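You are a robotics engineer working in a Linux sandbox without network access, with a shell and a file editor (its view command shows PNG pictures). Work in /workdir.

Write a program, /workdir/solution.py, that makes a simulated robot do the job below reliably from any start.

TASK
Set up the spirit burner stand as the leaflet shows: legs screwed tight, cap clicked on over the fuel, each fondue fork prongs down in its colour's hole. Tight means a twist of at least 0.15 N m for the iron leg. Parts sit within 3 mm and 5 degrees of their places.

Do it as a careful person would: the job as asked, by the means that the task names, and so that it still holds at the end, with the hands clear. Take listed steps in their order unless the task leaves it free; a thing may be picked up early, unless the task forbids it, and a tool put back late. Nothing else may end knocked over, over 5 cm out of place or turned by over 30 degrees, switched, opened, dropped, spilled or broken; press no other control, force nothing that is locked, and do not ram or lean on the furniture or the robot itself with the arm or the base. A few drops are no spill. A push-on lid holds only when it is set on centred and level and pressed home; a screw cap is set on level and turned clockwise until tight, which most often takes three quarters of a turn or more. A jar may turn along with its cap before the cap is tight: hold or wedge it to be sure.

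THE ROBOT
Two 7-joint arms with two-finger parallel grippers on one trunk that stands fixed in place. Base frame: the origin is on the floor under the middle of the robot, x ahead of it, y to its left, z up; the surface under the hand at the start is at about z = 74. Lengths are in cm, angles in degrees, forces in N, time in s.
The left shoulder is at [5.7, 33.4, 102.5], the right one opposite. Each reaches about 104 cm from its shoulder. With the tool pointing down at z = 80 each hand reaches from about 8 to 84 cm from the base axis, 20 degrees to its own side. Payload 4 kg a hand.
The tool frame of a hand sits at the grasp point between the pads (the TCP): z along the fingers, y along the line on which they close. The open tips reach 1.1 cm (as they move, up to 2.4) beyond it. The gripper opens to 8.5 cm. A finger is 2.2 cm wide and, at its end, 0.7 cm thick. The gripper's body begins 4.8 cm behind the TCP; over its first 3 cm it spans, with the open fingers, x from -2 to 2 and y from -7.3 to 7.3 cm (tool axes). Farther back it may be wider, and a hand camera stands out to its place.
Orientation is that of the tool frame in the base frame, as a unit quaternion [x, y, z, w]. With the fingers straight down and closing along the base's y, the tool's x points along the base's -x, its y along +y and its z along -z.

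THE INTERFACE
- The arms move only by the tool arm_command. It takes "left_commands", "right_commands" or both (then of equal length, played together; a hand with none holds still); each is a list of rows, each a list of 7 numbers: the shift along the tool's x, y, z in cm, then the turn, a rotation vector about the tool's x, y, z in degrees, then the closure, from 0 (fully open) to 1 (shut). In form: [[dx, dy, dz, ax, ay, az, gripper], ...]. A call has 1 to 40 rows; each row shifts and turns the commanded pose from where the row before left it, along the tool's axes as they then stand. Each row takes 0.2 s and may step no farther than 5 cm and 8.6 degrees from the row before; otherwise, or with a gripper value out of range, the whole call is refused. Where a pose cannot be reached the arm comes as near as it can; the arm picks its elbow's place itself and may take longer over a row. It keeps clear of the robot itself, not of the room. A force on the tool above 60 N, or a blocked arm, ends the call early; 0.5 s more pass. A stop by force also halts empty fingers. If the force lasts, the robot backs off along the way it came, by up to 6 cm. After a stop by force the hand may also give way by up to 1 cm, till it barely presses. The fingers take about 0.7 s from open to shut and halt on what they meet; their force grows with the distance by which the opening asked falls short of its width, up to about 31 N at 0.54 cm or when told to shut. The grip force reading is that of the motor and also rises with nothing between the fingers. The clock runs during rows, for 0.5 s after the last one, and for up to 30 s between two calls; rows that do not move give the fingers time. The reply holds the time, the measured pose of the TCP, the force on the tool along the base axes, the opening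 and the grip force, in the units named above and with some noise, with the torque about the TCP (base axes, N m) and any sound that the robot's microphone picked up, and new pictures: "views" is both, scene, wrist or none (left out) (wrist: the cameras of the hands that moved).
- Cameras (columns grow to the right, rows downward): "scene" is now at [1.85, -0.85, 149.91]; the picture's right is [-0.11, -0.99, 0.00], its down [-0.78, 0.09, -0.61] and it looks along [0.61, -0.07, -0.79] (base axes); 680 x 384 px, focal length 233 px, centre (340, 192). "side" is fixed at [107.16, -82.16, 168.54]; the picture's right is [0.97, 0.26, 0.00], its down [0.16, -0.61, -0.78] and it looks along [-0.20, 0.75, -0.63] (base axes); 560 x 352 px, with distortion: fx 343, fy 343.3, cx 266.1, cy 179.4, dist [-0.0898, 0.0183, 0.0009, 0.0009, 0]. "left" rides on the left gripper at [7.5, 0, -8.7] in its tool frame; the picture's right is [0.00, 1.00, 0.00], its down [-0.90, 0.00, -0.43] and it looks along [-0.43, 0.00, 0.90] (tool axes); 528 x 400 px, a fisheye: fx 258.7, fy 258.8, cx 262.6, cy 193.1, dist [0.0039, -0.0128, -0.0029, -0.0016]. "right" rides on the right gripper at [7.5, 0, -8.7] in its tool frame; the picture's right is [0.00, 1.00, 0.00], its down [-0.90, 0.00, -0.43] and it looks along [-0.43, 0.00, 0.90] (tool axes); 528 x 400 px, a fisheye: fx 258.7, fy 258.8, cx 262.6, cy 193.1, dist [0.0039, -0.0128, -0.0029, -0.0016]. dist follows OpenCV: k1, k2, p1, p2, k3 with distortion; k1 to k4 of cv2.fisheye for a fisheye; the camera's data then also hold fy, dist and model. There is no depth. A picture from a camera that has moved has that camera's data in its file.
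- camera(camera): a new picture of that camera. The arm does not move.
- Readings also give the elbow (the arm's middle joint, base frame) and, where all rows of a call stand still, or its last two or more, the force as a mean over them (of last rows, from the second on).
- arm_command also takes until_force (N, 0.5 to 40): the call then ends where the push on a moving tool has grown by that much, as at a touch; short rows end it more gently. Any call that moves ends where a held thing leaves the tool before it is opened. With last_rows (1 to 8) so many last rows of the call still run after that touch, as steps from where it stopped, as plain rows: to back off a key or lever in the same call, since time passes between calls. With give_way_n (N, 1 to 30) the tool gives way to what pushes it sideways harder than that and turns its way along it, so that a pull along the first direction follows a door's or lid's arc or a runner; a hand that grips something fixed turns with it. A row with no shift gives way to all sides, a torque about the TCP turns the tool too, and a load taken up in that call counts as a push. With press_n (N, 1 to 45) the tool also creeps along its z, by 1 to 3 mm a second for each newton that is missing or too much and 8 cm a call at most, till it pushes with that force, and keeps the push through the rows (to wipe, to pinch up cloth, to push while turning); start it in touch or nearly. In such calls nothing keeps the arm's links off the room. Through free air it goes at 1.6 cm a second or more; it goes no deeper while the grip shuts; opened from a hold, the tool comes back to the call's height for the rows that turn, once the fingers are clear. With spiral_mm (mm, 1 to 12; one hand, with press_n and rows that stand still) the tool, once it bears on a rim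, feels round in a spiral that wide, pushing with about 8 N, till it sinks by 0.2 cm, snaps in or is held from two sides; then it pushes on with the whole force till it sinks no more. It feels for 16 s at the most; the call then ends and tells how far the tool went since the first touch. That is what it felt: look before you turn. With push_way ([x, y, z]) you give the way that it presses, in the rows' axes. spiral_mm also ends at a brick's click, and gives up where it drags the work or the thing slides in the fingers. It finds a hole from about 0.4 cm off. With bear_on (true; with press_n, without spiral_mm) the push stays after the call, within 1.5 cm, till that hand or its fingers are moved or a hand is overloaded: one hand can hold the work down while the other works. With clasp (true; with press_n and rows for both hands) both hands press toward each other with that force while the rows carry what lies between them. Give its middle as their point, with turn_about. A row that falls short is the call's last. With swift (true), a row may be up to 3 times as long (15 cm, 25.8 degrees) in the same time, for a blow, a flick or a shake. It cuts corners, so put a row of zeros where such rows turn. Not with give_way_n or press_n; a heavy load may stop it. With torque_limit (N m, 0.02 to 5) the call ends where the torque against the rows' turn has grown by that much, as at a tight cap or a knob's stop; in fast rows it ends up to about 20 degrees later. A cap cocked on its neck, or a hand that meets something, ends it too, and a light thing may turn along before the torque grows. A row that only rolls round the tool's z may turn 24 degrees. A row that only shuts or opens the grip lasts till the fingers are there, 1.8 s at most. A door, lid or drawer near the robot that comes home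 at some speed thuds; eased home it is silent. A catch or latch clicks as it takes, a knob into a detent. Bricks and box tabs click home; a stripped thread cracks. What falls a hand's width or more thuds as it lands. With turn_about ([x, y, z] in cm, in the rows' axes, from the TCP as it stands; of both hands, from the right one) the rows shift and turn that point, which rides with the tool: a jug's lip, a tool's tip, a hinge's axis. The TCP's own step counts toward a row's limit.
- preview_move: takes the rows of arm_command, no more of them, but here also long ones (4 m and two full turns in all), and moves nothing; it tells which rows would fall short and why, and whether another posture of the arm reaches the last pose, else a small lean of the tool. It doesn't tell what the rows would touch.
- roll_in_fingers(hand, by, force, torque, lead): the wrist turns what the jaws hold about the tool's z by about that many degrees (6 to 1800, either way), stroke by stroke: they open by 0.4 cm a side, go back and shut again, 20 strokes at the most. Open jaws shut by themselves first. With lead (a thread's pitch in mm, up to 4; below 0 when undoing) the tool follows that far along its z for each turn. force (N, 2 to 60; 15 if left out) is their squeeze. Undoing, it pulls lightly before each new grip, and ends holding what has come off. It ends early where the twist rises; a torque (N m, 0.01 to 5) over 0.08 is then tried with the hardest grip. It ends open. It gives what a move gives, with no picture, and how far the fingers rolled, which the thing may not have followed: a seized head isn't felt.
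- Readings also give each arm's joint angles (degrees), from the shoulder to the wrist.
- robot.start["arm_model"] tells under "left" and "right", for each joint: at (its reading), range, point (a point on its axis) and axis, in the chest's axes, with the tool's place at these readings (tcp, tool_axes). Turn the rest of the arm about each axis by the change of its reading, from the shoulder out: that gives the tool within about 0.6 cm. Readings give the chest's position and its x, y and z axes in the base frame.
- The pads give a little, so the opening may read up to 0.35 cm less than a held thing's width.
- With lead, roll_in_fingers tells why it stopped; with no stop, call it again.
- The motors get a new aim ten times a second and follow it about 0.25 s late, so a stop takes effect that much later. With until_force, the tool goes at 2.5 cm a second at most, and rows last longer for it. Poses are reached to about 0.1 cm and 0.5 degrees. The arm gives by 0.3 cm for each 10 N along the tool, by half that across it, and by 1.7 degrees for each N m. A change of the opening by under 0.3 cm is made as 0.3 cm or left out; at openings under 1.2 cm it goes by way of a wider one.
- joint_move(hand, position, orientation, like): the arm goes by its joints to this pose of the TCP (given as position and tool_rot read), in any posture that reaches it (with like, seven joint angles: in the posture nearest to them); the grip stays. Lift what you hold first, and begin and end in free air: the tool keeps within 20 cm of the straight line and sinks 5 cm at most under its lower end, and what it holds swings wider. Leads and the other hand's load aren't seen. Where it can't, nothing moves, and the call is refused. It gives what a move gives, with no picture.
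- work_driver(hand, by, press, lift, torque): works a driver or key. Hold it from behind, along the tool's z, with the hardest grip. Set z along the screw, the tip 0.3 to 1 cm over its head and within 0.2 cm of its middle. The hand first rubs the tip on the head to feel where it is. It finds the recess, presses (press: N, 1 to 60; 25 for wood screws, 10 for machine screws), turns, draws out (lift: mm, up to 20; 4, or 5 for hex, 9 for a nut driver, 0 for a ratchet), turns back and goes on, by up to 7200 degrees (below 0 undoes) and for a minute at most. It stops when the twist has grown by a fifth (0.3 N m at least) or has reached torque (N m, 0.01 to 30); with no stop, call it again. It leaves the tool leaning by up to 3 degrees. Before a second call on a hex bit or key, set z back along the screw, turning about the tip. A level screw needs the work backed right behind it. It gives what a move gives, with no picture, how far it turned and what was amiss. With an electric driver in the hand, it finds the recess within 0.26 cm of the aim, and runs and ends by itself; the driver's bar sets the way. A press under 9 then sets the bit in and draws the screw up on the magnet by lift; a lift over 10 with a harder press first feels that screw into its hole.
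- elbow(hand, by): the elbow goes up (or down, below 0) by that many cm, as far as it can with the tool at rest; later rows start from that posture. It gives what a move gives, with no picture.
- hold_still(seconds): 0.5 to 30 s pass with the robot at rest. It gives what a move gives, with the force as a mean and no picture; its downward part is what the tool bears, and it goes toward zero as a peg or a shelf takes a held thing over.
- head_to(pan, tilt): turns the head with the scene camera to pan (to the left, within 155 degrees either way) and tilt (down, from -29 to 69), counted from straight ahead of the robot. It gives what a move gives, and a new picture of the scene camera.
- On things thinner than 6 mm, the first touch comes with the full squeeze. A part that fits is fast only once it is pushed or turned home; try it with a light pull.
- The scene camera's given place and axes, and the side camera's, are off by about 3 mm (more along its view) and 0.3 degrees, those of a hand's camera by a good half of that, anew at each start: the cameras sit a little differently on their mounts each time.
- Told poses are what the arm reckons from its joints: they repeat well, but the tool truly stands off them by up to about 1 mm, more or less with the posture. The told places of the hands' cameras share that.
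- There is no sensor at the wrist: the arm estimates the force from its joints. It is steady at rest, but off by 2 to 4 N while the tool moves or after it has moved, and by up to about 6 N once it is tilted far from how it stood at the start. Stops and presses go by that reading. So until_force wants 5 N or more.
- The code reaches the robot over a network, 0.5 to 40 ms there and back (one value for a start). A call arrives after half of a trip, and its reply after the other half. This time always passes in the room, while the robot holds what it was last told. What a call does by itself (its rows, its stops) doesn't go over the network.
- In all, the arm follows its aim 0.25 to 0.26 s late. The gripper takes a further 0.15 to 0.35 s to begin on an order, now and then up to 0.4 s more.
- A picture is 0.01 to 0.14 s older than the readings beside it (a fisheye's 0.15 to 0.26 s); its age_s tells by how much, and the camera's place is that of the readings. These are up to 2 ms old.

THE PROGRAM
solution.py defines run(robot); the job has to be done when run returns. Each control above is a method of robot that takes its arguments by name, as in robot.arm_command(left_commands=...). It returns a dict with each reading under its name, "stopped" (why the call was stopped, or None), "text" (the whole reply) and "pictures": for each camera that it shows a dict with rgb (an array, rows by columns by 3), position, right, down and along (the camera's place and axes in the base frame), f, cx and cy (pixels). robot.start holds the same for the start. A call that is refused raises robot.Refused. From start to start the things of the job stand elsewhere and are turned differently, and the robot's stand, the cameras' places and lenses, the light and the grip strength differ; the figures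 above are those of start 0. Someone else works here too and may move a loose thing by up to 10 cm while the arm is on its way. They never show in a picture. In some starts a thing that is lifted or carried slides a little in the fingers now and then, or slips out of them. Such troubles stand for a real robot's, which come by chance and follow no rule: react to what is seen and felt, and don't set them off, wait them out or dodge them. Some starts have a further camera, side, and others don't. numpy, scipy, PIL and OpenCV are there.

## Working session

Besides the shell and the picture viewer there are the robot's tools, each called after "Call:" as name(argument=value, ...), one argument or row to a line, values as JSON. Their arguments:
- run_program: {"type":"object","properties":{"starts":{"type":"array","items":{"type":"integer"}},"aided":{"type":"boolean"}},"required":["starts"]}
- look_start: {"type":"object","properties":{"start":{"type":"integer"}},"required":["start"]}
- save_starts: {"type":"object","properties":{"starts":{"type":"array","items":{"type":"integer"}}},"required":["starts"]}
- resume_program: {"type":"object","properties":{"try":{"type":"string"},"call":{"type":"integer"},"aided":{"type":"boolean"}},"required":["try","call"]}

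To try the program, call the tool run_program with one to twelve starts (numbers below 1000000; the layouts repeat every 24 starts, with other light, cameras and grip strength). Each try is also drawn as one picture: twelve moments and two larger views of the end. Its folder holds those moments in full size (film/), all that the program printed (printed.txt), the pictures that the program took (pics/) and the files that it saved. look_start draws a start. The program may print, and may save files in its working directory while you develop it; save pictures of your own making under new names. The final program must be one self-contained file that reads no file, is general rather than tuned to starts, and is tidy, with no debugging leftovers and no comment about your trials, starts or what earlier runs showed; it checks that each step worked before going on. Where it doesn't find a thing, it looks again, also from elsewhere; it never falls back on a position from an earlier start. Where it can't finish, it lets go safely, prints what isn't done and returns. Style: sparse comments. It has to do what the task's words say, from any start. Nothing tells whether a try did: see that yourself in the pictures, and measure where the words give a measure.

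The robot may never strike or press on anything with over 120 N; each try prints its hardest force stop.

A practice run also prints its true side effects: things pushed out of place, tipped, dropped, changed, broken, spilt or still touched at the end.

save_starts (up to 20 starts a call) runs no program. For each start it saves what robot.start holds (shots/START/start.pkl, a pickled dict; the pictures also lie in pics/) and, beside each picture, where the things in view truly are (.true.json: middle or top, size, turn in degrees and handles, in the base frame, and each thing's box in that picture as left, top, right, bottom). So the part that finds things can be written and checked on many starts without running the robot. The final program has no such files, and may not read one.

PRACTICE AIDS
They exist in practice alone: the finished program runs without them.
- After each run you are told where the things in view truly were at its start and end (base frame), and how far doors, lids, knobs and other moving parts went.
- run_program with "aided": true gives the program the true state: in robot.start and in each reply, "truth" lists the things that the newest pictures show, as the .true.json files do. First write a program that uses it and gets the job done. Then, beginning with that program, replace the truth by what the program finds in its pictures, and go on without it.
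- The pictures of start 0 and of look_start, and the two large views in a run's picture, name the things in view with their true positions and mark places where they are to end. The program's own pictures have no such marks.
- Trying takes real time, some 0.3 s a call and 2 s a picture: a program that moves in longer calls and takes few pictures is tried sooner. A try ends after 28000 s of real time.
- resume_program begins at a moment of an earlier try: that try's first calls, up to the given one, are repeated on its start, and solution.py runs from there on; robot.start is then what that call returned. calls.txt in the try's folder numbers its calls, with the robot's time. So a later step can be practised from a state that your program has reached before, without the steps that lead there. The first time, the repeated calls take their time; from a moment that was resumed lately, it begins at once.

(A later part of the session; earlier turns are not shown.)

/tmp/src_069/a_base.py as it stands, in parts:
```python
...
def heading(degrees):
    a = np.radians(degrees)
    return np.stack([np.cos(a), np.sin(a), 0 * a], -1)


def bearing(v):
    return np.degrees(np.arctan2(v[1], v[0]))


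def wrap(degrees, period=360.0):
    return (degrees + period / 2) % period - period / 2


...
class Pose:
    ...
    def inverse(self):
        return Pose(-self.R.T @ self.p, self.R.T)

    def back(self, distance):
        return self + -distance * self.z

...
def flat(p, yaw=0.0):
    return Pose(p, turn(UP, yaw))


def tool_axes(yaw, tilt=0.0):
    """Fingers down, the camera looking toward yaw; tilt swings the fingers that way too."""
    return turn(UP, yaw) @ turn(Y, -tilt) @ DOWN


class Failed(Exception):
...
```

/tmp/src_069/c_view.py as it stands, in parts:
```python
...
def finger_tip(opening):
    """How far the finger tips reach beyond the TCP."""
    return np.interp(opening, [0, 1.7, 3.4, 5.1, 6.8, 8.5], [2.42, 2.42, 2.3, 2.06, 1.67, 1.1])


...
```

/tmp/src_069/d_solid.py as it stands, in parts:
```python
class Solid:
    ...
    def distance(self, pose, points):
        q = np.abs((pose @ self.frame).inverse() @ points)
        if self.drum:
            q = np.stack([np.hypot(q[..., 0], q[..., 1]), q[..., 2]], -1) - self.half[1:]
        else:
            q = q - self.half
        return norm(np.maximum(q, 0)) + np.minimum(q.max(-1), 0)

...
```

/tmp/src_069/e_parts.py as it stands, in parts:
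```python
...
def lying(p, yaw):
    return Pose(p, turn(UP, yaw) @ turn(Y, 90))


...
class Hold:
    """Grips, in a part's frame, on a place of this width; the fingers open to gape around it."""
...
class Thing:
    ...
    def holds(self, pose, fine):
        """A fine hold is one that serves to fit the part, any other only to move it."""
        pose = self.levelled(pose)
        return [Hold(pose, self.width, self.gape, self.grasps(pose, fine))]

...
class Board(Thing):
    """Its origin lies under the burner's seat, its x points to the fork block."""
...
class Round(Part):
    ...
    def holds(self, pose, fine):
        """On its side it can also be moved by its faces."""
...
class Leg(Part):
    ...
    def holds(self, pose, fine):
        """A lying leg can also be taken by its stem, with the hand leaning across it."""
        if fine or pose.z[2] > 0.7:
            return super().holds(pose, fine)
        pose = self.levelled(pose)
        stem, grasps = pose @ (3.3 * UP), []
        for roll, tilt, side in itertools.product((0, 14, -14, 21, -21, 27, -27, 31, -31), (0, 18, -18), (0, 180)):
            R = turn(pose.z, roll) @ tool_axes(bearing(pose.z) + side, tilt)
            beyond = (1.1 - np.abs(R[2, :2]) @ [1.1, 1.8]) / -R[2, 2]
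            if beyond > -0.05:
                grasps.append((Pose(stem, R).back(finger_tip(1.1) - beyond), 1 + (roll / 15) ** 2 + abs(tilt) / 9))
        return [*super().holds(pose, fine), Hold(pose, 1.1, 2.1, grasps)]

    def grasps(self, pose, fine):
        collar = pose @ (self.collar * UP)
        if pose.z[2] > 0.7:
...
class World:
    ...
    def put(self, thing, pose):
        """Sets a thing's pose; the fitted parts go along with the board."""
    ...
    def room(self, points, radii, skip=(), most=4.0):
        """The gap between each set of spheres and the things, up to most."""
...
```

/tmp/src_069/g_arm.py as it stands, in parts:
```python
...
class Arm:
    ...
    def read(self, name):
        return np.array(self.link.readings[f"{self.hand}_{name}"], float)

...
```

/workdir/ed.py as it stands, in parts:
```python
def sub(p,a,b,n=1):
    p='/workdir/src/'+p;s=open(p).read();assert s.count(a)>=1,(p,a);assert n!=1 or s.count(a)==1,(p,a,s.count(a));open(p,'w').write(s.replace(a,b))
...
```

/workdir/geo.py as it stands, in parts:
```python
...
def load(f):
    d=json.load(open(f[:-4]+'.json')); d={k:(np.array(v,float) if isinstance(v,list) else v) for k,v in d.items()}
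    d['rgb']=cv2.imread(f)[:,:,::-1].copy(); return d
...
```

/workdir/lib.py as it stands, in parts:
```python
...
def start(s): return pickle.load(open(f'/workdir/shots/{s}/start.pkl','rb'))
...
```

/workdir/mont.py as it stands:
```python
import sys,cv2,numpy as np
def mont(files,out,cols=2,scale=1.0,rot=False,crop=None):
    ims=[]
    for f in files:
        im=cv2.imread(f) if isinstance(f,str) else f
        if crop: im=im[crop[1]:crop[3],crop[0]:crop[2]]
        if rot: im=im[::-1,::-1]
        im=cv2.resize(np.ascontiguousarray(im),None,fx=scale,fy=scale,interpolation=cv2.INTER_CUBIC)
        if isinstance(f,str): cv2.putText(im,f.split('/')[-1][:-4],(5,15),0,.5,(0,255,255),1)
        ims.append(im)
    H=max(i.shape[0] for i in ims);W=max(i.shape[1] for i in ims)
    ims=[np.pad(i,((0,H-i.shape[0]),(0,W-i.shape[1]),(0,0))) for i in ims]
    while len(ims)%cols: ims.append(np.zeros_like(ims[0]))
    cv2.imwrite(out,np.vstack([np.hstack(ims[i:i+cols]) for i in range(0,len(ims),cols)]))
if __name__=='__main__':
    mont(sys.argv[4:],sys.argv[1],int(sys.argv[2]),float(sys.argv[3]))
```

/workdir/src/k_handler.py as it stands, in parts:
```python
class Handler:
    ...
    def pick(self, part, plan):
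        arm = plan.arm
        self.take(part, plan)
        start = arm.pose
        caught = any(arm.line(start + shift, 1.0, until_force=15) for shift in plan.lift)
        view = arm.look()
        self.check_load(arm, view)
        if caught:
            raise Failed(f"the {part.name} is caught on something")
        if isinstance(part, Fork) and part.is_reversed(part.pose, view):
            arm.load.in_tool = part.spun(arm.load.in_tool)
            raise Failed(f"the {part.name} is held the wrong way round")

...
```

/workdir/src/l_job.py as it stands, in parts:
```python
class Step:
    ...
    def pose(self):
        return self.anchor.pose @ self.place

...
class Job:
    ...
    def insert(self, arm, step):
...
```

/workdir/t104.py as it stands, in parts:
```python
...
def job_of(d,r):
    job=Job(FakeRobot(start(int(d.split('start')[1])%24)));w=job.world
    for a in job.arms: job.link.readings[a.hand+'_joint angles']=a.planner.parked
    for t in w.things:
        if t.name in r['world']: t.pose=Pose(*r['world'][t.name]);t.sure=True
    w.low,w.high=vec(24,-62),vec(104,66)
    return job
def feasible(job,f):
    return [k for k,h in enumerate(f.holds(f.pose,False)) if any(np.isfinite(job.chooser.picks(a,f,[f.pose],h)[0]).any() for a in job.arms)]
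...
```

```bash
cd /workdir && cat src/g_arm.py; sed -n 1,75p src/f_plan.py
```

```text
class Slipped(Failed):
    pass


class Link:
    """The robot, with its newest readings."""

    def __init__(self, robot):
        self.robot, self.readings, self.sounds = robot, dict(robot.start), []

    def call(self, control, **arguments):
        try:
            reply = getattr(self.robot, control)(**arguments)
        except self.robot.Refused as refusal:
            raise Failed(f"{control} was refused: {refusal}") from None
        self.readings.update(reply)
        if reply.get("heard"):
            self.sounds.append(str(reply["heard"]))
        return reply


GRIPPER_LINES = np.array([
    ((0.7, -4.26, 1.04), (-0.4, -4.26, 1.04), Y), ((-1.01, -4.26, 0.16), (-1.02, -4.26, -2.05), Y),
    ((0.86, -5.48, -0.26), (0.78, -5.54, -1.92), -Y), ((1.27, -7.28, -4.52), (1.23, -7.09, -6.33), -Y),
    ((1.93, -2.75, -5.18), (1.97, -2.27, -5.74), Y), ((1.92, -3.51, -6.04), (1.9, -2.88, -6.79), -Y),
    ((-1.08, -6.04, -5.06), (-1.1, -5.87, -6.39), Y), ((1.36, -1.31, -5.07), (1.36, -0.79, -5.07), UP),
    ((1.35, -0.53, -5.12), (1.39, -0.13, -5.25), UP)])
GRIPPER_EDGES = np.concatenate([segment(a, b, outward, DARK, norm(a - b) / 5.5)
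                                for a, b, outward in np.r_[GRIPPER_LINES, GRIPPER_LINES * [1, -1, 1]]])


class Arm:
    def __init__(self, hand, link, world):
        start = link.readings
        chest = Pose(start["chest position"], np.array(start["chest axes"]).T)
        self.hand, self.link, self.world = hand, link, world
        self.planner = Planner(hand, Kinematics(start["arm_model"][hand], chest), world)
        self.other, self.load = None, None
        self.closure = 1 - min(self.opening / 8.5, 1)
        self.mount, self.own_views = MOUNT, []
        self.rng = np.random.default_rng(1)

    def read(self, name):
        return np.array(self.link.readings[f"{self.hand}_{name}"], float)

    @property
    def pose(self):
        return Pose(self.read("position"), Rotation.from_quat(self.read("tool_rot")).as_matrix())

    @property
    def joints(self):
        return self.read("joint angles")

    @property
    def opening(self):
        return float(self.read("opening"))

    @property
    def is_parked(self):
        return joint_distance(self.joints, self.planner.parked) < 15

    def spheres(self, joints=None):
        points, radii, _, _ = self.planner.links((self.joints if joints is None else joints)[None])
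        return np.c_[points[0], radii]

    def call(self, control, **arguments):
        reply = self.link.call(control, **arguments)
        if self.load and not self.load.fast:
            part = self.load.part
            part.pose = self.pose @ self.load.in_tool
            if self.opening < 0.6 * self.load.hold.width - 0.1:
                self.load = None
                part.dropped()
                raise Slipped(f"the {part.name} slipped out of the fingers")
        return reply

    def rows(self, rows, **options):
        rows = [[*map(float, row), float(self.closure)] for row in rows]
        for first in range(0, len(rows), 40):
            reply = self.call("arm_command", **{f"{self.hand}_commands": rows[first:first + 40]}, **options)
            if reply["stopped"]:
                break
        return reply

    def line(self, goal, step=2.0, **options):
        """Moves straight; tells whether it was stopped on the way."""
        start = self.pose
        twist, shift = start.twist_to(goal), goal.p - start.p
        count = int(max(norm(shift) / step, norm(twist) / 6)) + 1
        rows = [[*start.toward(goal, i / count).R.T @ shift / count, *twist / count] for i in range(count)]
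        return bool(self.rows(rows, **options)["stopped"])

    def settle(self, goal):
        """Works off what the last move left over; tells whether the tool bears on something."""
        free = self.read("force")
        for _ in range(4):
            if norm(goal.p - self.pose.p) < 0.025 and norm(self.pose.twist_to(goal)) < 0.15:
                break
            self.line(goal)
            if norm(self.read("force") - free) > 9:
                return True
        return False

    def grip(self, opening):
        self.closure = float(np.clip(1 - opening / 8.5, 0, 1))
        self.rows(np.zeros((2, 6)))

    def release(self, opening):
        self.load = None
        self.grip(opening)

    def travel(self, goal, planned=()):
        """Goes to these joint angles by a free way; where a swing fails, by another."""
        for attempt in range(4):
            if joint_distance(self.joints, goal) < 0.3:
                return
            roadmap = Roadmap(self.planner, self.joints, goal, self.opening, self.load, self.other.spheres())
            way, planned = roadmap.route(self.rng, planned), ()
            try:
                if not way:
                    raise Failed(f"the {self.hand} arm finds no free way")
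                for stop in way:
                    for q in np.linspace(self.joints, stop, attempt + 2)[1:]:
                        self.swing(q)
                return
            except Failed as trouble:
                if isinstance(trouble, Slipped) or attempt == 3:
                    raise

    def swing(self, q):
        pose = self.planner.pose(q)
        reply = self.call("joint_move", hand=self.hand, position=pose.p.tolist(), like=q.tolist(),
                          orientation=Rotation.from_matrix(pose.R).as_quat().tolist())
        if reply["stopped"]:
            raise Failed(f"the {self.hand} arm was stopped: {reply['stopped']}")

    def park(self):
        if not self.is_parked:
            self.travel(self.planner.parked)

    def look(self):
        self.call("hold_still", seconds=0.5)
        picture = self.call("camera", camera=self.hand)["pictures"][self.hand]
        if self.opening > 8.45 and len(self.own_views) < 8:
            self.calibrate(picture)
        return View(picture, self.mount, self.opening)

    def calibrate(self, picture):
        """Finds how the camera sits on the hand from the open gripper's outline."""
        view = View(picture)
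        view.pose = MOUNT
        self.own_views.append(view)
        slack = [0.25, 0.25, 0.3, 0.2, 0.2, 0.2]
        fit = Fit(self.own_views, lambda eye: GRIPPER_EDGES, HERE, slack, (18, 10, 5, 3, 2), HERE)
        if fit.score > 0.5:
            self.mount = fit.pose.inverse() @ MOUNT


SWIVELS = (-30, -5, -55, -80, 20)
TRUNK = (Solid([-25, -17, 0], [9, 17, 165]), drum(7, 0, 109, (6, 33.3)), drum(7, 0, 109, (6, -33.3)))
PALM = np.array([(0, y, -6.8, 2.3) for y in (-1, 1)]
                + [(x, y, -10.4, 3.3) for x in (-2.7, 1.3) for y in (-1.6, 1.6)]
                + [(x, 0, -10.4, 2.9) for x in (5.5, 8)]
                + [(x, y, -15.2, 3.5) for x in (2, 5) for y in (-2.2, 2.2)]
                + [(0, 0, -15, 5), (0, 0, -19.5, 5.2), (0, 0, -24, 5.5)])
ROUGH_HAND = np.array([(0, 0, -3, 6.5), (2, 0, -12, 9), (0, 0, -22, 7)])


def hand_spheres(opening, load=None):
    """Rows of x, y, z and radius in the tool frame: both fingers, the palm and what is held."""
    half, tip = opening / 2, finger_tip(opening)
    finger = np.array([(x, half + 0.38, tip - z, 0.38) for x in (-0.85, 0, 0.85) for z in (0.28, 1.4, 2.7)]
                      + [(0, half + 0.8, tip - 1.7, 0.7), (0, half + 0.9, tip - 3.1, 0.8),
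                         (-0.8, half + 1, tip - 4.8, 1.3), (0.8, half + 1, tip - 4.8, 1.3),
                         (0, half + 2, tip - 5.2, 1.5), (0, half / 2 + 3.3, -6.3, 2.1)])
    held = np.zeros((0, 4)) if load is None else np.c_[load.in_tool @ load.part.skin, 0 * load.part.skin[:, 0]]
    return np.concatenate([finger, finger * [1, -1, 1, 1], PALM, held])


def carried(spheres, p, R):
    return p[..., None, :] + spheres[:, :3] @ np.swapaxes(R, -1, -2)


class Load:
    def __init__(self, part, in_tool, hold):
        self.part, self.in_tool, self.hold, self.fast = part, in_tool, hold, False
        self.gripped = in_tool

    @property
    def slide(self):
        return norm(self.in_tool @ self.part.pivot - self.gripped @ self.part.pivot)


class Planner:
    """Finds postures and ways for one arm among the things and past the other arm."""

    def __init__(self, hand, chain, world):
        self.chain, self.world = chain, world
        side = 1 if hand == "left" else -1
        self.parked = self.like(Pose([34, 56 * side, 107], tool_axes(100 * side)), vec(0, 0, -30, 0, 0, 90, 0))

    def pose(self, q):
        _, _, p, R = self.chain.forward(q[None])
        return Pose(p[0], R[0])

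    def like(self, pose, q):
        """The joint angles for a pose in the same posture as q."""
        return self.chain.inverse(pose.p[None], pose.R[None], q[2], q[5] < 0)[0][0]

    def links(self, q):
        """Spheres along the upper arm, forearm and hand, and the tool's pose."""
        joints, _, p, R = self.chain.forward(q)
        shoulder, elbow, wrist = (joints[:, None, j] for j in (1, 3, 5))
        upper = shoulder + (elbow - shoulder) * vec(0.3, 0.55, 0.8, 1)[:, None]
        fore = elbow + (wrist - elbow) * vec(0.25, 0.5, 0.75, 1)[:, None]
        radii = np.r_[8, 8, 8, 8.5, 7, 7, 7, 7.5, ROUGH_HAND[:, 3]]
        return np.concatenate([upper, fore, carried(ROUGH_HAND, p, R)], 1), radii, p, R

    def arm_room(self, q, others):
        points, radii, p, R = self.links(q)
        gap = self.world.room(points[:, 2:8], radii[2:8])
        for solid in TRUNK:
            gap = np.minimum(gap, (solid.distance(HERE, points[:, 5:]) - radii[5:]).min(1))
        gap = np.minimum(gap, (points[:, :8, 2] - radii[:8]).min(1) - TABLE - 4)
        own = norm(points[:, 8:, None] - points[:, None, :2]) - radii[8:, None] - radii[:2]
        other = norm(points[:, :, None] - others[:, :3]) - radii[:, None] - others[:, 3]
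        return np.min([gap, own.min((1, 2)), other.min((1, 2)) - 1], 0), p, R

    def hand_room(self, p, R, spheres, skip, most=4.0):
        points = carried(spheres, p, R)
        return self.world.room(points, spheres[:, 3], skip, most), (points[..., 2] - spheres[:, 3]).min(-1) - TABLE
```

```bash
cd /workdir && grep -n " 32[0-9]\.[0-9] s" runs/070_start261/calls.txt | head -20; ls runs/070_start261/pics | awk -F_ '$1>=150 && $1<=200' | grep png | tr '\n' ' '; echo; ls runs/070_start260/pics | awk -F_ '$1>=425 && $1<=480' | grep png | tr '\n' ' '; cat r1.py | head -30; python - <<'EOF'
import json,glob
for f in sorted(glob.glob('/workdir/runs/070_start260/pics/4[3-7]*.json'))[:3]:
    print(f, open(f).read()[:600])
EOF
```

```text
240:240 320.4 s arm_command
241:241 321.8 s arm_command
242:242 323.7 s arm_command
243:243 324.7 s hold_still
244:244 324.8 s camera
245:245 327.4 s arm_command
246:246 328.4 s hold_still
247:247 328.5 s camera
248:248 329.8 s joint_move
152_right.png 155_right.png 167_right.png 170_scene.png 171_scene.png 176_right.png 179_right.png 183_right.png 191_right.png 196_right.png 199_right.png 
431_left.png 438_left.png 449_left.png 455_left.png 458_left.png 461_left.png 469_left.png 472_left.png 475_left.png from lib import *
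def pics(run,hand='left'):
    return sorted(glob.glob(f'/workdir/runs/{run}/pics/*_{hand}.png'),key=lambda f:int(os.path.basename(f).split('_')[0]))
def mount_of(run,hand='left'):
    own=[];mount=MOUNT
    for f in pics(run,hand)[:40]:
        v=View(loadpic(f));v.pose=MOUNT
        one=Fit([v],lambda eye:GRIPPER_EDGES,HERE,[0.25,0.25,0.3,0.2,0.2,0.2],(18,10,5,3,2),HERE)
        if one.score>0.55 and norm(one.pose.p)<0.6 and not os.path.basename(f).startswith('000'): own.append(v)
        if len(own)==8:break
    fit=Fit(own,lambda eye:GRIPPER_EDGES,HERE,[0.25,0.25,0.3,0.2,0.2,0.2],(18,10,5,3,2),HERE)
    return fit.pose.inverse()@MOUNT,fit,len(own)
def view(run,n,mount,opening,hand='left'):
    return View(loadpic(f'/workdir/runs/{run}/pics/{n:03d}_{hand}.png'),mount,opening)
if __name__=='__main__':
    run='067_start254';m,f,k=mount_of(run);print(k,f.score,f.pose.p,HERE.twist_to(f.pose))
    w=World();s=Sight(w)
    v=view(run,655,m,8.5)
    best=best_of([s.fit(w.board,[v],flat([x,y,74],yaw),w.board.slack,WIDE) for x in (48,50,52) for y in (8,10,12,14) for yaw in (-62,-72,-82)])
    print('board',best.score,best.count,best.pose.p,best.pose.yaw);w.board.pose=best.pose
    ims=[]
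    for n in (606,612,616,619,629,632,643):
        v=view(run,n,m,4.05 if n>606 else 6.2)
        t=v.tool
        c=[s.fit(w.ring,[v],flat(t.p+5.78*sg*t.R[:,1]-2.1*UP,0),[.5,.5,.5,3,3,0],WIDE) for sg in (1,-1)]
        r=best_of(c);rp=w.ring.turned_right(r.pose,v)
        loc=t.inverse()@rp
        print(n,'ring',round(r.score,2),rp.p,round(wrap(rp.yaw,120),1),'tilt',round(between(rp.z,UP),1),'in tool',loc.p,round(wrap(rp.yaw-t.yaw,120),1),'tool tilt',round(between(t.z,-UP),1))
        if n>612:
            v2=copy.copy(v);v2.free=v.free.copy()
/workdir/runs/070_start260/pics/431_left.json {"position": [57.0, 23.65, 83.56], "right": [0.3029, 0.9531, -0.0013], "down": [0.4699, -0.1481, 0.8702], "along": [0.8291, -0.2642, -0.4927], "f": 258.7, "cx": 262.6, "cy": 193.1, "fy": 258.8, "dist": [0.0039, -0.0128, -0.0029, -0.0016], "model": "fisheye", "age_s": 0.174}
/workdir/runs/070_start260/pics/438_left.json {"position": [61.03, 16.29, 95.91], "right": [-1.0, -0.0025, 0.0028], "down": [-0.0035, 0.8701, -0.4929], "along": [-0.0012, -0.4929, -0.8701], "f": 258.7, "cx": 262.6, "cy": 193.1, "fy": 258.8, "dist": [0.0039, -0.0128, -0.0029, -0.0016], "model": "fisheye", "age_s": 0.181}
/workdir/runs/070_start260/pics/449_left.json {"position": [60.8, 21.24, 95.37], "right": [-1.0, -0.0023, -0.0043], "down": [0.0002, 0.8712, -0.4909], "along": [0.0048, -0.4909, -0.8712], "f": 258.7, "cx": 262.6, "cy": 193.1, "fy": 258.8, "dist": [0.0039, -0.0128, -0.0029, -0.0016], "model": "fisheye", "age_s": 0.205}
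```

```bash
cd /workdir && ls runs/070_start261/pics | awk -F_ '$1>=225 && $1<=262' | grep png | tr '\n' ' '; P=runs/070_start260/pics; Q=runs/070_start261/pics; python mont.py v/a.png 3 0.8 $P/461_left.png $P/469_left.png $P/472_left.png $(ls $Q/*.png | awk -F/ '{n=$NF+0; if (n>=236 && n<=252) print}' | head -3); python - <<'EOF'
import json,glob
for run,lo,hi in (('070_start260',455,475),('070_start261',230,255)):
  for f in sorted(glob.glob(f'/workdir/runs/{run}/pics/*.json')):
    n=int(f.split('/')[-1].split('_')[0])
    if lo<=n<=hi: print(f.split('/')[-1], json.load(open(f))['position'])
EOF
```

```text
225_right.png 228_right.png 231_right.png 240_right.png 246_right.png 256_right.png 455_left.json [54.43, 8.27, 98.06]
458_left.json [54.32, 8.19, 93.57]
461_left.json [54.4, 8.39, 90.06]
469_left.json [54.44, 8.41, 94.02]
472_left.json [54.38, 8.38, 99.06]
475_left.json [48.4, 5.27, 95.98]
231_right.json [44.07, 16.96, 88.29]
240_right.json [44.08, 16.85, 92.19]
246_right.json [39.08, 15.03, 83.61]
```

View /workdir/v/a.png

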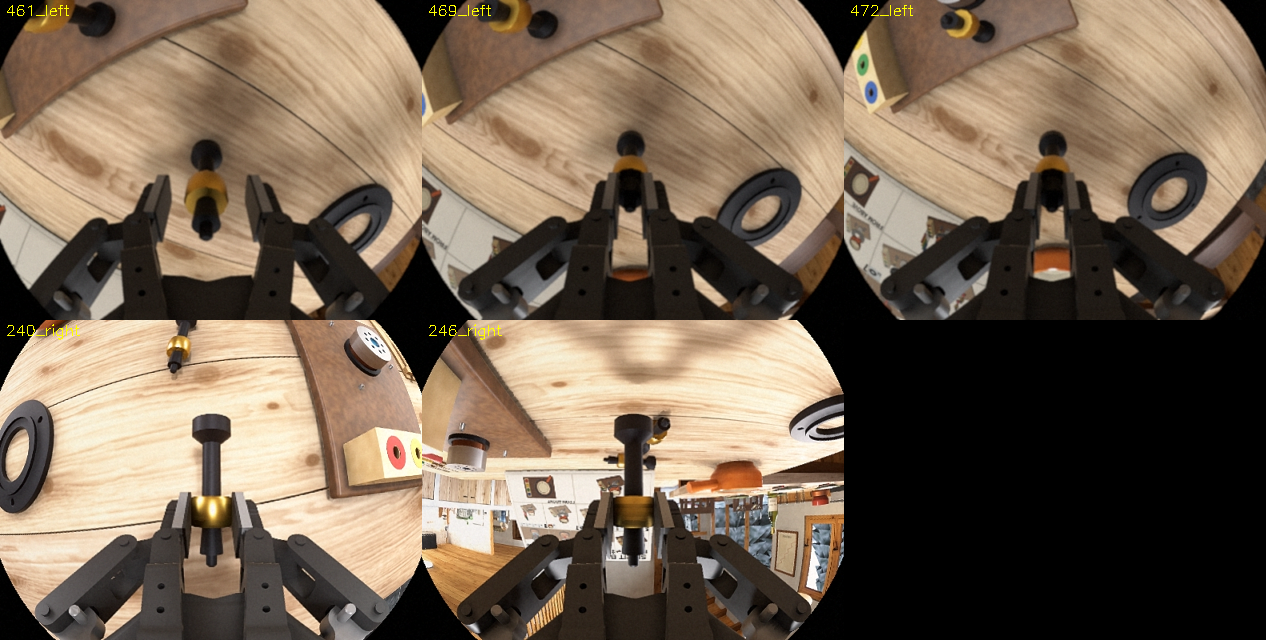

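```bash
cd /workdir && cp solution.py /tmp/final_069.py && cat > solution.py <<'EOF'
def run(robot):
    print({k: v for k, v in robot.start.items() if k in ("stopped", "text", "clock")})
EOF
```

```text
(no output)
```

Call:
resume_program(
  try="070_start261",
  call=242,
)

```text
start 261: the program ran to its end; ended at 324 s after 0 calls; force stops 0; side effects: fs leg1 is still touched; picture: runs/071_start261/film.png
truly, at the start (base frame, cm): fondue board middle [54.8, -5.7, 77.5], turned 172.0 degrees; burner cup middle [81.1, -11.9, 75.2], turned 136.0 degrees; fuel tin middle [83.7, -32.5, 75.4], turned -163.0 degrees; pot ring middle [54.0, 41.5, 74.7], turned -31.0 degrees; small caquelon middle [83.2, 36.3, 77.4], turned -102.0 degrees; red dipping fork middle [68.2, -22.9, 76.1], turned -90.0 degrees; yellow dipping fork middle [68.2, -27.1, 76.1], turned -90.0 degrees; green dipping fork middle [68.2, -31.3, 76.1], turned -90.0 degrees; blue dipping fork middle [68.2, -35.5, 76.1], turned -90.0 degrees; iron leg middle [62.0, 17.1, 75.3], turned 161.0 degrees; iron leg middle [44.9, 16.7, 75.3], turned 170.0 degrees; iron leg middle [75.2, 14.3, 75.3], turned -107.0 degrees; burner cap middle [60.3, -46.5, 75.1], turned -41.0 degrees; fork rest middle [66.2, -29.2, 75.0], turned -90.0 degrees
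truly, at the end (base frame, cm): fondue board middle [54.8, -5.7, 77.5], turned 172.0 degrees; burner cup middle [58.5, -6.1, 77.2], turned -128.0 degrees; fuel tin middle [58.6, -6.0, 77.8], turned -53.0 degrees; pot ring middle [54.0, 41.5, 74.7], turned -31.0 degrees; small caquelon middle [83.2, 36.3, 77.4], turned -102.0 degrees; red dipping fork middle [68.2, -22.9, 76.1], turned -90.0 degrees; yellow dipping fork middle [68.2, -27.1, 76.1], turned -90.0 degrees; green dipping fork middle [68.2, -31.3, 76.1], turned -90.0 degrees; blue dipping fork middle [68.2, -35.5, 76.1], turned -90.0 degrees; iron leg middle [62.0, 17.1, 75.3], turned 161.0 degrees; iron leg middle [52.0, 15.1, 79.3], turned -175.0 degrees; iron leg middle [75.2, 14.3, 75.3], turned -107.0 degrees; burner cap middle [58.5, -6.1, 78.5], turned -6.0 degrees
{'stopped': 'stopped in row 5 (right hand): the held thing left the tool; the commanded pose is now the measured one', 'text': "clock: 323.7\nleft_position: [34.09, 56.02, 107.0]\nleft_tool_rot: [0.765, -0.644, -0.001, 0.001]\nleft_force: [0.3, 0.7, 1.9]\nleft_moment: [-0.1, 0.04, 0.01]\nleft_opening: 8.51\nleft_finger_force: 0.0\nleft_joint angles: [-64.4, 9.4, -29.5, 93.1, 4.8, 78.8, 114.5]\nleft_elbow: [8.29, 39.19, 144.01]\nright_position: [52.02, 15.13, 85.16]\nright_tool_rot: [0.61, 0.793, -0.002, 0.0]\nright_force: [-0.8, -0.2, -3.5]\nright_moment: [0.07, -0.11, -0.16]\nright_opening: 1.49\nright_finger_force: 25.0\nright_joint angles: [37.4, 62.2, -28.3, 44.1, 25.3, 78.2, 47.8]\nright_elbow: [35.89, -11.0, 122.4]\nright joints allow a turn about the tool's z of: [240.0, -140.0]\nchest position: [-0.01, -0.0, 102.48]\nchest axes: [[1.0, 0.0, 0.0], [0.0, 1.0, 0.0], [0.0, 0.0, 1.0]]\nhead pan, tilt: [0.0, 52.0]\nstopped in row 5 (right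 hand): the held thing left the tool; the commanded pose is now the measured one", 'clock': 323.7}
```

```bash
cd /workdir && cp /tmp/final_069.py solution.py && cat dev_log.py; cat mk.sh; grep -n "class Part" -A 50 src/e_parts.py; grep -n "def finger_tip" -A 4 src/*.py; grep -n "def tool_axes" -A 4 src/*.py; tail -3 runs/070_start265/calls.txt; grep -n " 9[3-6][0-9]\.[0-9] s" runs/070_start265/calls.txt | tr '\n' ';'; cat t104.py | head -30
```

```text
import pickle, sys, time, traceback
np.set_printoptions(precision=2, suppress=True, linewidth=200)
LOG = open("log.txt", "w", buffering=1)
STATE = {}
def log(*a):
    print(f"[{STATE['link'].readings['clock']:.0f}s c{STATE.get('n', 0)}]", *a, file=LOG)
def wrap_method(cls, name, after=None, before=None):
    old = getattr(cls, name)
    def new(self, *a, **k):
        if before: before(self, *a, **k)
        r = old(self, *a, **k)
        if after: after(self, r, *a, **k)
        return r
    setattr(cls, name, new)
def _call(self, r, control, **k):
    STATE["n"] = STATE.get("n", 0) + 1
    if control == "camera": STATE["pic"] = STATE["n"]
    if r.get("heard"): log("  heard", r["heard"], control)
    if r["stopped"] and "until_force" not in k: log("  stopped", control, r["stopped"])
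    if "spiral_mm" in k: log("  spiral", [l for l in r["text"].split("\n") if "touch" in l or "sank" in l or "stopped" in l])
    if control == "camera" and "truth" in r: STATE["truth"] = r["truth"]
    if r["stopped"] and "left the tool" in r["stopped"]: STATE["watch"] = [a.load.part.name for a in STATE["job"].arms if a.load]
    if STATE.get("watch") and k.get("camera") == "scene" and "truth" in r:
        log("  LANDED", [(t["name"], t["centre"], t["tilt"]) for t in r["truth"] if STATE["watch"][0].split()[0 if "fork" in STATE["watch"][0] or "leg" in STATE["watch"][0] else -1] in t["name"]]); STATE["watch"] = None
    if control == "roll_in_fingers":
        log("  roll", r[k["hand"] + "_position"], [l for l in r["text"].split("\n") if not l.startswith(("left", "right", "chest", "head p", "clock", "truth"))][:6])
wrap_method(Link, "call", _call)
_swing = Arm.swing
def swing(self, q):
    try: return _swing(self, q)
    except Failed as e:
        log("  SWING", e, self.joints, q, self.pose.p, self.planner.pose(q).p); raise
Arm.swing = swing
def _fit(self, f, thing, views, pose, slack, reaches, frame=None, skip=()):
    if frame is not None and slack[3] != 3 or skip:
        log("    fit", thing.name, "hand" if frame is not None else "aim", f"{f.score:.2f}/{f.count}", f.pose @ thing.pivot - pose @ thing.pivot, f"{norm(pose.twist_to(f.pose)):.1f}deg")
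        keep(thing, views[-1], f, "fit")
wrap_method(Sight, "fit", _fit)
KEEP = open("views.pkl", "wb")
def keep(thing, v, f, kind):
    pickle.dump(dict(n=STATE["pic"], name=thing.name, kind=kind, cam=(v.pose.p, v.pose.R), tool=(v.tool.p, v.tool.R), pose=(f.pose.p, f.pose.R),
                     edges=thing.outline(f.pose.inverse() @ v.pose.p)[:, :3].astype(np.float32), found=None, score=f.score, truth=STATE.get("truth"), free=cv2.imencode(".png", v.free)[1],
                     png=cv2.imencode(".png", v.rgb.astype(np.uint8))[1] if STATE.get("kept") != STATE["pic"] else None,
                     lens=(v.focal, v.centre, v.lens), world={t.name: (t.pose.p, t.pose.R) for t in STATE["job"].world.known()}), KEEP)
    STATE["kept"] = STATE["pic"]; KEEP.flush()
for _n in ("leaning", "nearby"): wrap_method(Sight, _n, lambda s, r, *a: setattr(s, "last", r))
def _loc0(self, thing, view, reach=13): STATE["was"] = thing.pose
def _loc(self, ok, thing, view, reach=13):
    f = self.last
    log("  locate", thing.name, ok, f"{f.score:.2f}/{f.count}", "at", f.pose @ thing.pivot, "by", f.pose @ thing.pivot - STATE["was"] @ thing.pivot, f"{norm(STATE['was'].twist_to(f.pose)):.1f}deg")
    keep(thing, view, f, "locate")
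wrap_method(Sight, "locate", _loc, _loc0)
wrap_method(Sight, "survey", lambda s, r, v, *a, **k: log("survey unsure:", [(t.name, (t.pose @ t.pivot)[:2].round().tolist()) for t in s.world.things if not t.sure and t.pose is not None and isinstance(t, (Part, Board))], "missing:", [t.name for t in s.world.things if t.pose is None]))
wrap_method(Sight, "leaflet_in", lambda s, r, v: log("leaflet", round(r[0], 2), r[1].p[:2], round(r[1].yaw)))
wrap_method(Handler, "grasp", lambda s, r, part, plan: log("  grasped", plan.arm.opening), lambda s, part, plan: log("grasp", part.name, plan.arm.hand, f"cost {plan.cost:.1f} tilt {between((part.pose @ plan.grip).z, -UP):.0f}", "to", plan.goal.p))
wrap_method(Handler, "lower", lambda s, r, arm, pose, entry: log(f"  LOWERED {arm.load.part.name} {r:.2f}", "off", (arm.load.part.pose.p - pose.p)[:2], "F", arm.read("force")))
wrap_method(Job, "fasten", lambda s, r, step: log("DONE", step.part.name, step.part.home.p, f"{step.part.home.yaw:.1f} lean {between(step.part.home.z, UP):.1f}"))
def _print(*a):
    log("!!", *a); _p(*a)
    e = sys.exc_info()[1]
    if e is not None and not isinstance(e, Failed): log(traceback.format_exc()); _p("BUG", traceback.format_exc()[-500:])
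_p, print_ = print, _print
def run(robot):
    if RESUME: robot.start.setdefault("arm_model", RESUME["model"])
    job = STATE["job"] = Job(robot); STATE["link"] = job.link
    job.steps = job.steps[:STEPS]
    globals()["print"] = lambda *a, **k: _p(*a, **k) if k else _print(*a)
    t = time.process_time()
    if RESUME:
        for th in job.world.things:
            if th.name in RESUME["world"]: th.pose, th.sure = Pose(*map(np.array, RESUME["world"][th.name])), True
        done = RESUME["done"]
        for st in job.steps[:done]: st.part.home = job.world.board.pose.inverse() @ st.part.pose
        job.steps = job.steps[done:]
        STATE["n"] = 0; job.link.readings["arm_model"] = RESUME["model"]
    try: job.run()
    except Exception: print(traceback.format_exc()[-1200:])
    _p(f"end {job.link.readings['clock']:.0f} s, cpu {time.process_time() - t:.0f} s, calls {STATE['n']}")
#!/bin/bash
# mk.sh [steps] [run call done]: with run, the world is rebuilt as logged before that call
cd /workdir; cat src/[a-y]_*.py > solution.py; echo -e "\n\nSTEPS = ${1:-12}" >> solution.py
if [ -n "$2" ]; then python - $2 $3 $4 >> solution.py <<'PY'
from vw import *
r=[r for r in records(sys.argv[1]) if r['n']<=int(sys.argv[2])][-1]
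m=json.loads(json.dumps(start(0)['arm_model'],default=lambda a:np.asarray(a).tolist()))
print('RESUME =',dict(world={k:(v[0].tolist(),v[1].tolist()) for k,v in r['world'].items()},done=int(sys.argv[3]),model=m))
PY
else echo "RESUME = None" >> solution.py; fi
cat dev_log.py >> solution.py; python -c "import ast;ast.parse(open('solution.py').read())"
146:class Part(Thing):
147-    """A thing to be fitted. Steady and sliding say how far it may shift and turn between the fingers."""
148-    symmetry, play, tolerance = 0.1, 1.6, 0.4
149-    steady, sliding = vec(0.015, 0.05, 0.1, 0.2, 0.15, 0.2), vec(0.15, 0.1, 0.8, 0.5, 8, 0.5)
150-
151-    def laid(self, spot):
152-        """The poses in which it may be put down at a spot on the table."""
153-        return self.stood(spot)
154-
155-    def stood(self, spot):
156-        return [flat(spot, yaw) for yaw in range(0, 360, 30)]
157-
158-    def dropped(self):
159-        self.sure = False
160-
161-    def trued(self, pose, view, pads):
162-        return pose
163-
164-    def fills(self, pose, painted):
165-        return True
166-
167-    def places(self, goal):
168-        return [goal @ flat([0, 0, 0], yaw) for yaw in range(0, 360, max(15, self.symmetry))]
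169-
170-
171-class Round(Part):
172-    """A drum. If it falls over, it is righted by quarter turns."""
173-    grip_floor, slant = 0.3, 30
174-
175-    @property
176-    def height(self):
177-        return 2 * self.middle[2]
178-
179-    @property
180-    def looks(self):
181-        """Upright and, once it has been dropped, as a blob on its side or on its head."""
182-        looks = [self.upright]
183-        for stance in (lying([0, 0, TABLE + self.width / 2], 0), Pose([0, 0, TABLE + self.height], DOWN)) * self.upset:
184-            inside, outside = (stance.inverse() @ (stance @ self.middle + around(radius, 0)) for radius in (0.9, 4.4))
185-            looks.append(Look([patch(self.paint, inside), patch("ground", outside)], stance=stance, pivot=self.middle))
186-        return looks
187-
188-    def outline(self, eye):
189-        """The drum, with what shows on the face that is toward the eye."""
190-        body, z = self.solids[0], np.clip(eye[2], 0, self.height)
191-        rim = circle(body.half[0], z, self.tones, count=54)
192-        face = [rim[facing(rim, eye) > 0], *self.marks(eye)] if abs(eye[2] - z) > 0.15 * norm(eye) else []
193-        return np.concatenate([body.outline(eye, self.tones), *face])
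194-
195-    def fills(self, pose, painted):
196-        """Whether it is upright or its paint shows within its outline."""
src/c_view.py:5:def finger_tip(opening):
src/c_view.py-6-    """How far the finger tips reach beyond the TCP."""
src/c_view.py-7-    return np.interp(opening, [0, 1.7, 3.4, 5.1, 6.8, 8.5], [2.42, 2.42, 2.3, 2.06, 1.67, 1.1])
src/c_view.py-8-
src/c_view.py-9-
src/a_base.py:103:def tool_axes(yaw, tilt=0.0):
src/a_base.py-104-    """Fingers down, the camera looking toward yaw; tilt swings the fingers that way too."""
src/a_base.py-105-    return turn(UP, yaw) @ turn(Y, -tilt) @ DOWN
src/a_base.py-106-
src/a_base.py-107-
644 1236.8 s arm_command
645 1239.1 s joint_move
646 1241.5 s joint_move
514:514 932.8 s joint_move;515:515 934.1 s arm_command;516:516 936.6 s arm_command;517:517 938.7 s joint_move;518:518 941.0 s joint_move;519:519 942.0 s head_to;520:520 942.0 s camera;521:521 944.0 s arm_command;522:522 950.8 s joint_move;523:523 956.5 s joint_move;524:524 957.5 s hold_still;525:525 957.5 s camera;526:526 961.6 s arm_command;527:527 964.1 s arm_command;528:528 968.1 s joint_move;from vw import *
import collections
class FakeRobot:
    class Refused(Exception): pass
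    def __init__(s,st): s.start=st
def job_of(d,r):
    job=Job(FakeRobot(start(int(d.split('start')[1])%24)));w=job.world
    for a in job.arms: job.link.readings[a.hand+'_joint angles']=a.planner.parked
    for t in w.things:
        if t.name in r['world']: t.pose=Pose(*r['world'][t.name]);t.sure=True
    w.low,w.high=vec(24,-62),vec(104,66)
    return job
def feasible(job,f):
    return [k for k,h in enumerate(f.holds(f.pose,False)) if any(np.isfinite(job.chooser.picks(a,f,[f.pose],h)[0]).any() for a in job.arms)]
def scenes(n,seed=0):
    rng=np.random.default_rng(seed);runs=sorted(glob.glob('runs/056_start*'))
    for d in runs:
        r=records(d[5:])[-1];job=job_of(d,r);w=job.world;keep=[f.pose for f in w.forks];made=0
        while made<n:
            k=rng.integers(4);f=w.forks[k];f.has_fallen=True
            for i,g in enumerate(w.forks): g.pose=keep[i] if i<k else None
            c=w.board.pose@vec(rng.uniform(0,32),rng.uniform(-22,22),0);yaw=rng.uniform(0,360)
            for h in (0.55,2.55):
                p=lying(c+h*UP-11*heading(yaw),yaw);f.pose=p
                loc=w.board.pose.inverse()@(p@(16*UP))
                if w.room((p@f.skin)[None],0.,[f])[0]>-0.02 and (h<1 or Board.plate.distance(HERE,(loc-UP)[None])[0]<0.01): break
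            else: continue
            made+=1;yield d,job,f,k,h
if __name__=='__main__':
    stat=collections.Counter();t0=time.process_time();bad=[]
```

```bash
cd /workdir && python - <<'EOF'
from ed import *
sub('src/e_parts.py','''        """A lying leg can also be taken by its stem, with the hand leaning across it."""''','''        """A lying leg can also be taken by its stem or, where no finger fits beside it, by its collar's faces."""''')
sub('src/e_parts.py','''        return [*super().holds(pose, fine), Hold(pose, 1.1, 2.1, grasps)]

    def grasps(self, pose, fine):
        collar = pose @ (self.collar * UP)''','''        faces = [(Pose(pose @ (self.collar * UP), tool_axes(bearing(pose.z) + side, tilt)).back(finger_tip(1.85) + 0.63),
                  8 + abs(tilt) / 30) for side in (90, -90) for tilt in (0, 20, -20, 35, -35)]
        return [*super().holds(pose, fine), Hold(pose, 1.1, 2.1, grasps), Hold(pose, 1.85, 3.2, faces)]

    def grasps(self, pose, fine):
        collar = pose @ (self.collar * UP)''')
sub('src/k_handler.py','''        caught = any(arm.line''','''        stopped = any(arm.line''')
sub('src/k_handler.py','''        if caught:
            raise Failed(f"the {part.name} is caught on something")''','''        if stopped:
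            raise Failed(f"the {part.name} is caught on something or has slid")''')
EOF
cat src/*.py | awk 'length>120'; cat lib.py | head -20; python - <<'EOF'
import sys; sys.path.insert(0,'/workdir')
import os; os.chdir('/workdir')
from t104 import *
import collections
rng=np.random.default_rng(0)
stat=collections.Counter();bad=[]
t0=time.process_time()
for n in range(260):
    job=job_of('x_start1',dict(world={}));w=job.world
    w.put(w.board,flat([rng.uniform(54,68),rng.uniform(-10,10),74],rng.uniform(0,360))) if w.board.pose is not None else setattr(w.board,'pose',flat([rng.uniform(54,68),rng.uniform(-10,10),74],rng.uniform(0,360)))
    w.board.sure=True
    B=w.board.pose
    w.cup.pose=B@flat(2*UP);w.tin.pose=B@flat(2.4*UP);w.cap.pose=B@flat(3.4*UP)
    k=rng.integers(3)
    for i in range(k): w.legs[i].pose=B@flat(Board.studs[i])
    leg=w.legs[k]
    for t in range(2000):
        c=B@vec(rng.uniform(-14,22),rng.uniform(-14,14),0);yaw=B.yaw+(rng.uniform(0,360) if n%2 else 90*rng.integers(4)+rng.normal()*4)
        h=rng.choice([1.25,3.25])
        p=lying(c+h*UP-4.7*heading(yaw),yaw);leg.pose=p
        g=w.room((p@leg.skin)[None],0.,[leg])[0]
        on=all(Board.plate.distance(HERE,(B.inverse()@(p@(z*UP))*[1,1,0]+UP)[None])[0]<0.0 for z in (0.6,5.9))
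        if h<2 and -0.02<g<0.15: break
        if h>2 and on:
            up=(p@leg.skin);up=up[up[:,2]>76.5]
            g2=w.room(up[None],0.,[leg])[0]
            if -0.02<g2<0.15 and g>-0.05: break
    else: continue
    f=feasible(job,leg);stat[(h,f[0] if f else None)]+=1
    if not f: bad.append((k,h,np.round((B.inverse()@leg.centre),1).tolist(),round(wrap(yaw-B.yaw,360))))
print(stat,time.process_time()-t0)
for b in bad[:30]: print(b)
EOF
```

```text
import glob,pickle,json,time,sys,os
for _f in sorted(glob.glob('/workdir/src/[a-y]_*.py')): exec(compile(open(_f).read(),_f,'exec'))
np.set_printoptions(precision=3,suppress=True,linewidth=170)
from mont import mont
from tr import truth
def start(s): return pickle.load(open(f'/workdir/shots/{s}/start.pkl','rb'))
def loadpic(f):
    d=json.load(open(f[:-4]+'.json')); d={k:(np.array(v,float) if isinstance(v,list) else v) for k,v in d.items()}
    d['rgb']=cv2.imread(f)[:,:,::-1].copy(); return d
def show(view,pts=(),S=2,gain=1.0,crop=None,cols=((0,0,255),(0,255,0),(255,0,0),(255,0,255))):
    im=(255*(np.clip(view.rgb,0,255)/255)**(1/gain)).astype(np.uint8)[:,:,::-1]
    im=cv2.resize(im,None,fx=S,fy=S,interpolation=cv2.INTER_CUBIC)
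    for k,P in enumerate(pts):
        for u in (view.project(P) if np.shape(P)[-1]==3 else np.array(P)):
            x,y=np.round((u+.5)*S-.5).astype(int)
            if 0<=x<im.shape[1]-1 and 0<=y<im.shape[0]-1: im[y:y+(2 if S>2 else 1),x:x+(2 if S>2 else 1)]=cols[k%4]
    if crop is not None:
        c,r=crop;x,y=np.clip(np.array(c)-r,0,None).astype(int)*S;im=im[y:y+2*r*S,x:x+2*r*S]
    return im
def true_pose(t):
Counter() 257.971171025Traceback (most recent call last):
  File "<stdin>", line 2, in <module>
  File "/workdir/ed.py", line 2, in sub
    p='/workdir/src/'+p;s=open(p).read();assert s.count(a)>=1,(p,a);assert n!=1 or s.count(a)==1,(p,a,s.count(a));open(p,'w').write(s.replace(a,b))
                          ~~~~^^^
FileNotFoundError: [Errno 2] No such file or directory: '/workdir/src/src/e_parts.py'
```

```bash
cd /workdir && python - <<'EOF'
from ed import *
sub('e_parts.py','''        """A lying leg can also be taken by its stem, with the hand leaning across it."""''','''        """A lying leg can also be taken by its stem or, where no finger fits beside it, by its collar's faces."""''')
sub('e_parts.py','''        return [*super().holds(pose, fine), Hold(pose, 1.1, 2.1, grasps)]

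    def grasps(self, pose, fine):
        collar = pose @ (self.collar * UP)''','''        collar, back = pose @ (self.collar * UP), finger_tip(1.85) + 0.63
        faces = [(Pose(collar, tool_axes(bearing(pose.z) + side, tilt)).back(back), 8 + abs(tilt) / 30)
                 for side in (90, -90) for tilt in (0, 20, -20, 35, -35)]
        return [*super().holds(pose, fine), Hold(pose, 1.1, 2.1, grasps), Hold(pose, 1.85, 3.2, faces)]

    def grasps(self, pose, fine):
        collar = pose @ (self.collar * UP)''')
sub('k_handler.py','''        caught = any(arm.line''','''        stopped = any(arm.line''')
sub('k_handler.py','''        if caught:
            raise Failed(f"the {part.name} is caught on something")''','''        if stopped:
            raise Failed(f"the {part.name} is caught on something or has slid")''')
EOF
cat src/*.py | awk 'length>120'; grep -n "class World" -A 75 src/e_parts.py; grep -n "def distance" -A 14 src/d_solid.py; nproc
```

```text
591:class World:
592-    def __init__(self):
593-        self.board, self.leaflet, self.rest = Board("board"), Leaflet("leaflet"), Rest("fork rest")
594-        self.cup, self.tin, self.cap = Cup("burner cup"), Tin("fuel tin"), Cap("burner cap")
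595-        self.legs = [Leg(f"leg {number}") for number in (1, 2, 3)]
596-        self.ring, self.pot = Ring("pot ring"), Pot("caquelon")
597-        self.forks = [Fork(colour) for colour in Board.holes]
598-        self.parts = [self.cup, self.tin, self.cap, *self.legs, self.ring, self.pot, *self.forks]
599-        self.things = [self.board, self.leaflet, self.rest, *self.parts]
600-        self.low, self.high = vec(14, -90), vec(112, 90)
601-        self.cluttered = []
602-
603-    def known(self, skip=()):
604-        return [thing for thing in self.things if thing.pose is not None and thing not in skip]
605-
606-    def put(self, thing, pose):
607-        """Sets a thing's pose; the fitted parts go along with the board."""
608-        thing.pose = pose
609-        if thing.home is not None:
610-            thing.home = self.board.pose.inverse() @ pose
611-        for part in self.parts:
612-            if thing is self.board and part.home is not None:
613-                part.pose = pose @ part.home
614-
615-    def on_table(self, points, margin):
616-        """Whether each set of points lies that far within the table's edges."""
617-        return ((points[..., :2] > self.low + margin) & (points[..., :2] < self.high - margin)).all((-1, -2))
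618-
619-    def room(self, points, radii, skip=(), most=4.0):
620-        """The gap between each set of spheres and the things, up to most."""
621-        shape = points.shape[:-1]
622-        points, radii = points.reshape(-1, 3), np.broadcast_to(radii, shape).ravel()
623-        gap = np.full(len(points), most)
624-        low = np.flatnonzero(points[:, 2] - radii < TABLE + 28 + most)
625-        points, radii = points[low], radii[low]
626-        if self.leaflet.pose is None and self.leaflet not in skip:
627-            # Until it is found, the leaflet may stand anywhere.
628-            gap[low] = np.minimum(most, points[:, 2] - radii - TABLE - self.leaflet.skin[:, 2].max())
629-        for thing in self.known(skip):
630-            near = np.flatnonzero(((points - thing.centre) ** 2).sum(1) < (thing.radius + radii + most) ** 2)
631-            for solid in set(thing.solids) - set(skip) if len(near) else ():
632-                gap[low[near]] = np.minimum(gap[low[near]], solid.distance(thing.pose, points[near]) - radii[near])
633-        return gap.reshape(shape).min(-1)
634-
635-    def in_sight(self, points, eye, skip=()):
636-        seen = np.ones(len(points), bool)
637-        for thing in self.known([self.rest, *skip]):
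638-            for solid in thing.solids:
639-                seen &= ~solid.crossing(thing.pose, points, eye)[0]
640-        return seen
11:    def distance(self, pose, points):
12-        q = np.abs((pose @ self.frame).inverse() @ points)
13-        if self.drum:
14-            q = np.stack([np.hypot(q[..., 0], q[..., 1]), q[..., 2]], -1) - self.half[1:]
15-        else:
16-            q = q - self.half
17-        return norm(np.maximum(q, 0)) + np.minimum(q.max(-1), 0)
18-
19-    def crossing(self, pose, points, eye):
20-        """Whether the line from the eye meets it before, and behind, each point."""
21-        local = (pose @ self.frame).inverse()
22-        a = local @ points
23-        d = unit(local @ eye - a) + 1e-9
24-        ends = np.sort([(-self.half - a) / d, (self.half - a) / d], 0)
25-        if self.drum:
2
```

```bash
cd /workdir && cat > t120.py <<'EOF'
from t104 import *
import collections
rng=np.random.default_rng(0)
stat=collections.Counter();bad=[]
t0=time.process_time()
job=job_of('x_start1',dict(world={}));w=job.world
w.leaflet.pose=flat([100,0,74],180)
for n in range(200):
    if time.process_time()-t0>100: break
    B=w.board.pose=flat([rng.uniform(54,68),rng.uniform(-10,10),74],rng.uniform(0,360))
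    w.cup.pose=B@flat(2*UP);w.tin.pose=B@flat(2.4*UP);w.cap.pose=B@flat(3.4*UP)
    k=rng.integers(3)
    for i in range(3): w.legs[i].pose=B@flat(Board.studs[i]) if i<k else None
    leg=w.legs[k];h=rng.choice([1.25,3.25])
    for t in range(600):
        c=B@vec(rng.uniform(-14,22),rng.uniform(-14,14),0);yaw=B.yaw+(rng.uniform(0,360) if n%2 else 90*rng.integers(4)+rng.normal()*4)
        p=lying(c+h*UP-4.7*heading(yaw),yaw);leg.pose=p
        if h>2 and not all(Board.plate.distance(HERE,(B.inverse()@(p@(z*UP))*[1,1,0]+UP)[None])[0]<0.0 for z in (0.6,5.9)): continue
        g=w.room((p@leg.skin)[None],0.,[leg]+([Board.plate] if h>2 else []))[0]
        if -0.02<g<0.2: break
    else: continue
    f=feasible(job,leg);stat[(float(h),f[0] if f else None)]+=1
    if not f: bad.append((int(k),float(h),np.round((B.inverse()@leg.centre),1).tolist(),round(wrap(yaw-B.yaw,360))))
print(stat,time.process_time()-t0)
for b in bad[:30]: print(b)
EOF
python t120.py
```

```text
Counter({(3.25, 0): 56, (1.25, 1): 30, (3.25, 1): 28, (1.25, 2): 27, (1.25, 0): 25, (1.25, None): 17, (3.25, 2): 13, (3.25, None): 4}) 13.700663194
(2, 1.25, [-12.4, 0.9, 1.2], -107)
(2, 1.25, [13.7, 10.8, 1.2], -178)
(1, 3.25, [0.9, 7.8, 3.2], -4)
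(1, 1.25, [6.0, 11.0, 1.2], 3)
(2, 1.25, [-11.0, -9.3, 1.2], -84)
(2, 1.25, [18.7, -2.2, 1.2], -90)
(2, 1.25, [-11.3, 2.8, 1.2], 88)
(1, 1.25, [18.7, 10.8, 1.2], 2)
(1, 1.25, [18.9, -4.7, 1.2], -96)
(1, 1.25, [-11.5, 6.3, 1.2], 86)
(1, 3.25, [-3.2, -2.5, 3.2], 137)
(0, 1.25, [8.0, -11.2, 1.2], -174)
(2, 1.25, [0.7, 11.1, 1.2], 4)
(2, 1.25, [-9.8, 10.6, 1.2], 7)
(1, 3.25, [-2.7, 7.5, 3.2], 93)
(1, 1.25, [21.9, -6.7, 1.2], -39)
(1, 3.25, [-0.8, 8.0, 3.2], 179)
(1, 1.25, [18.8, 7.1, 1.2], -58)
(1, 1.25, [-4.3, 10.8, 1.2], -179)
(1, 1.25, [15.3, 10.7, 1.2], 173)
(2, 1.25, [11.1, -11.0, 1.2], 3)
```

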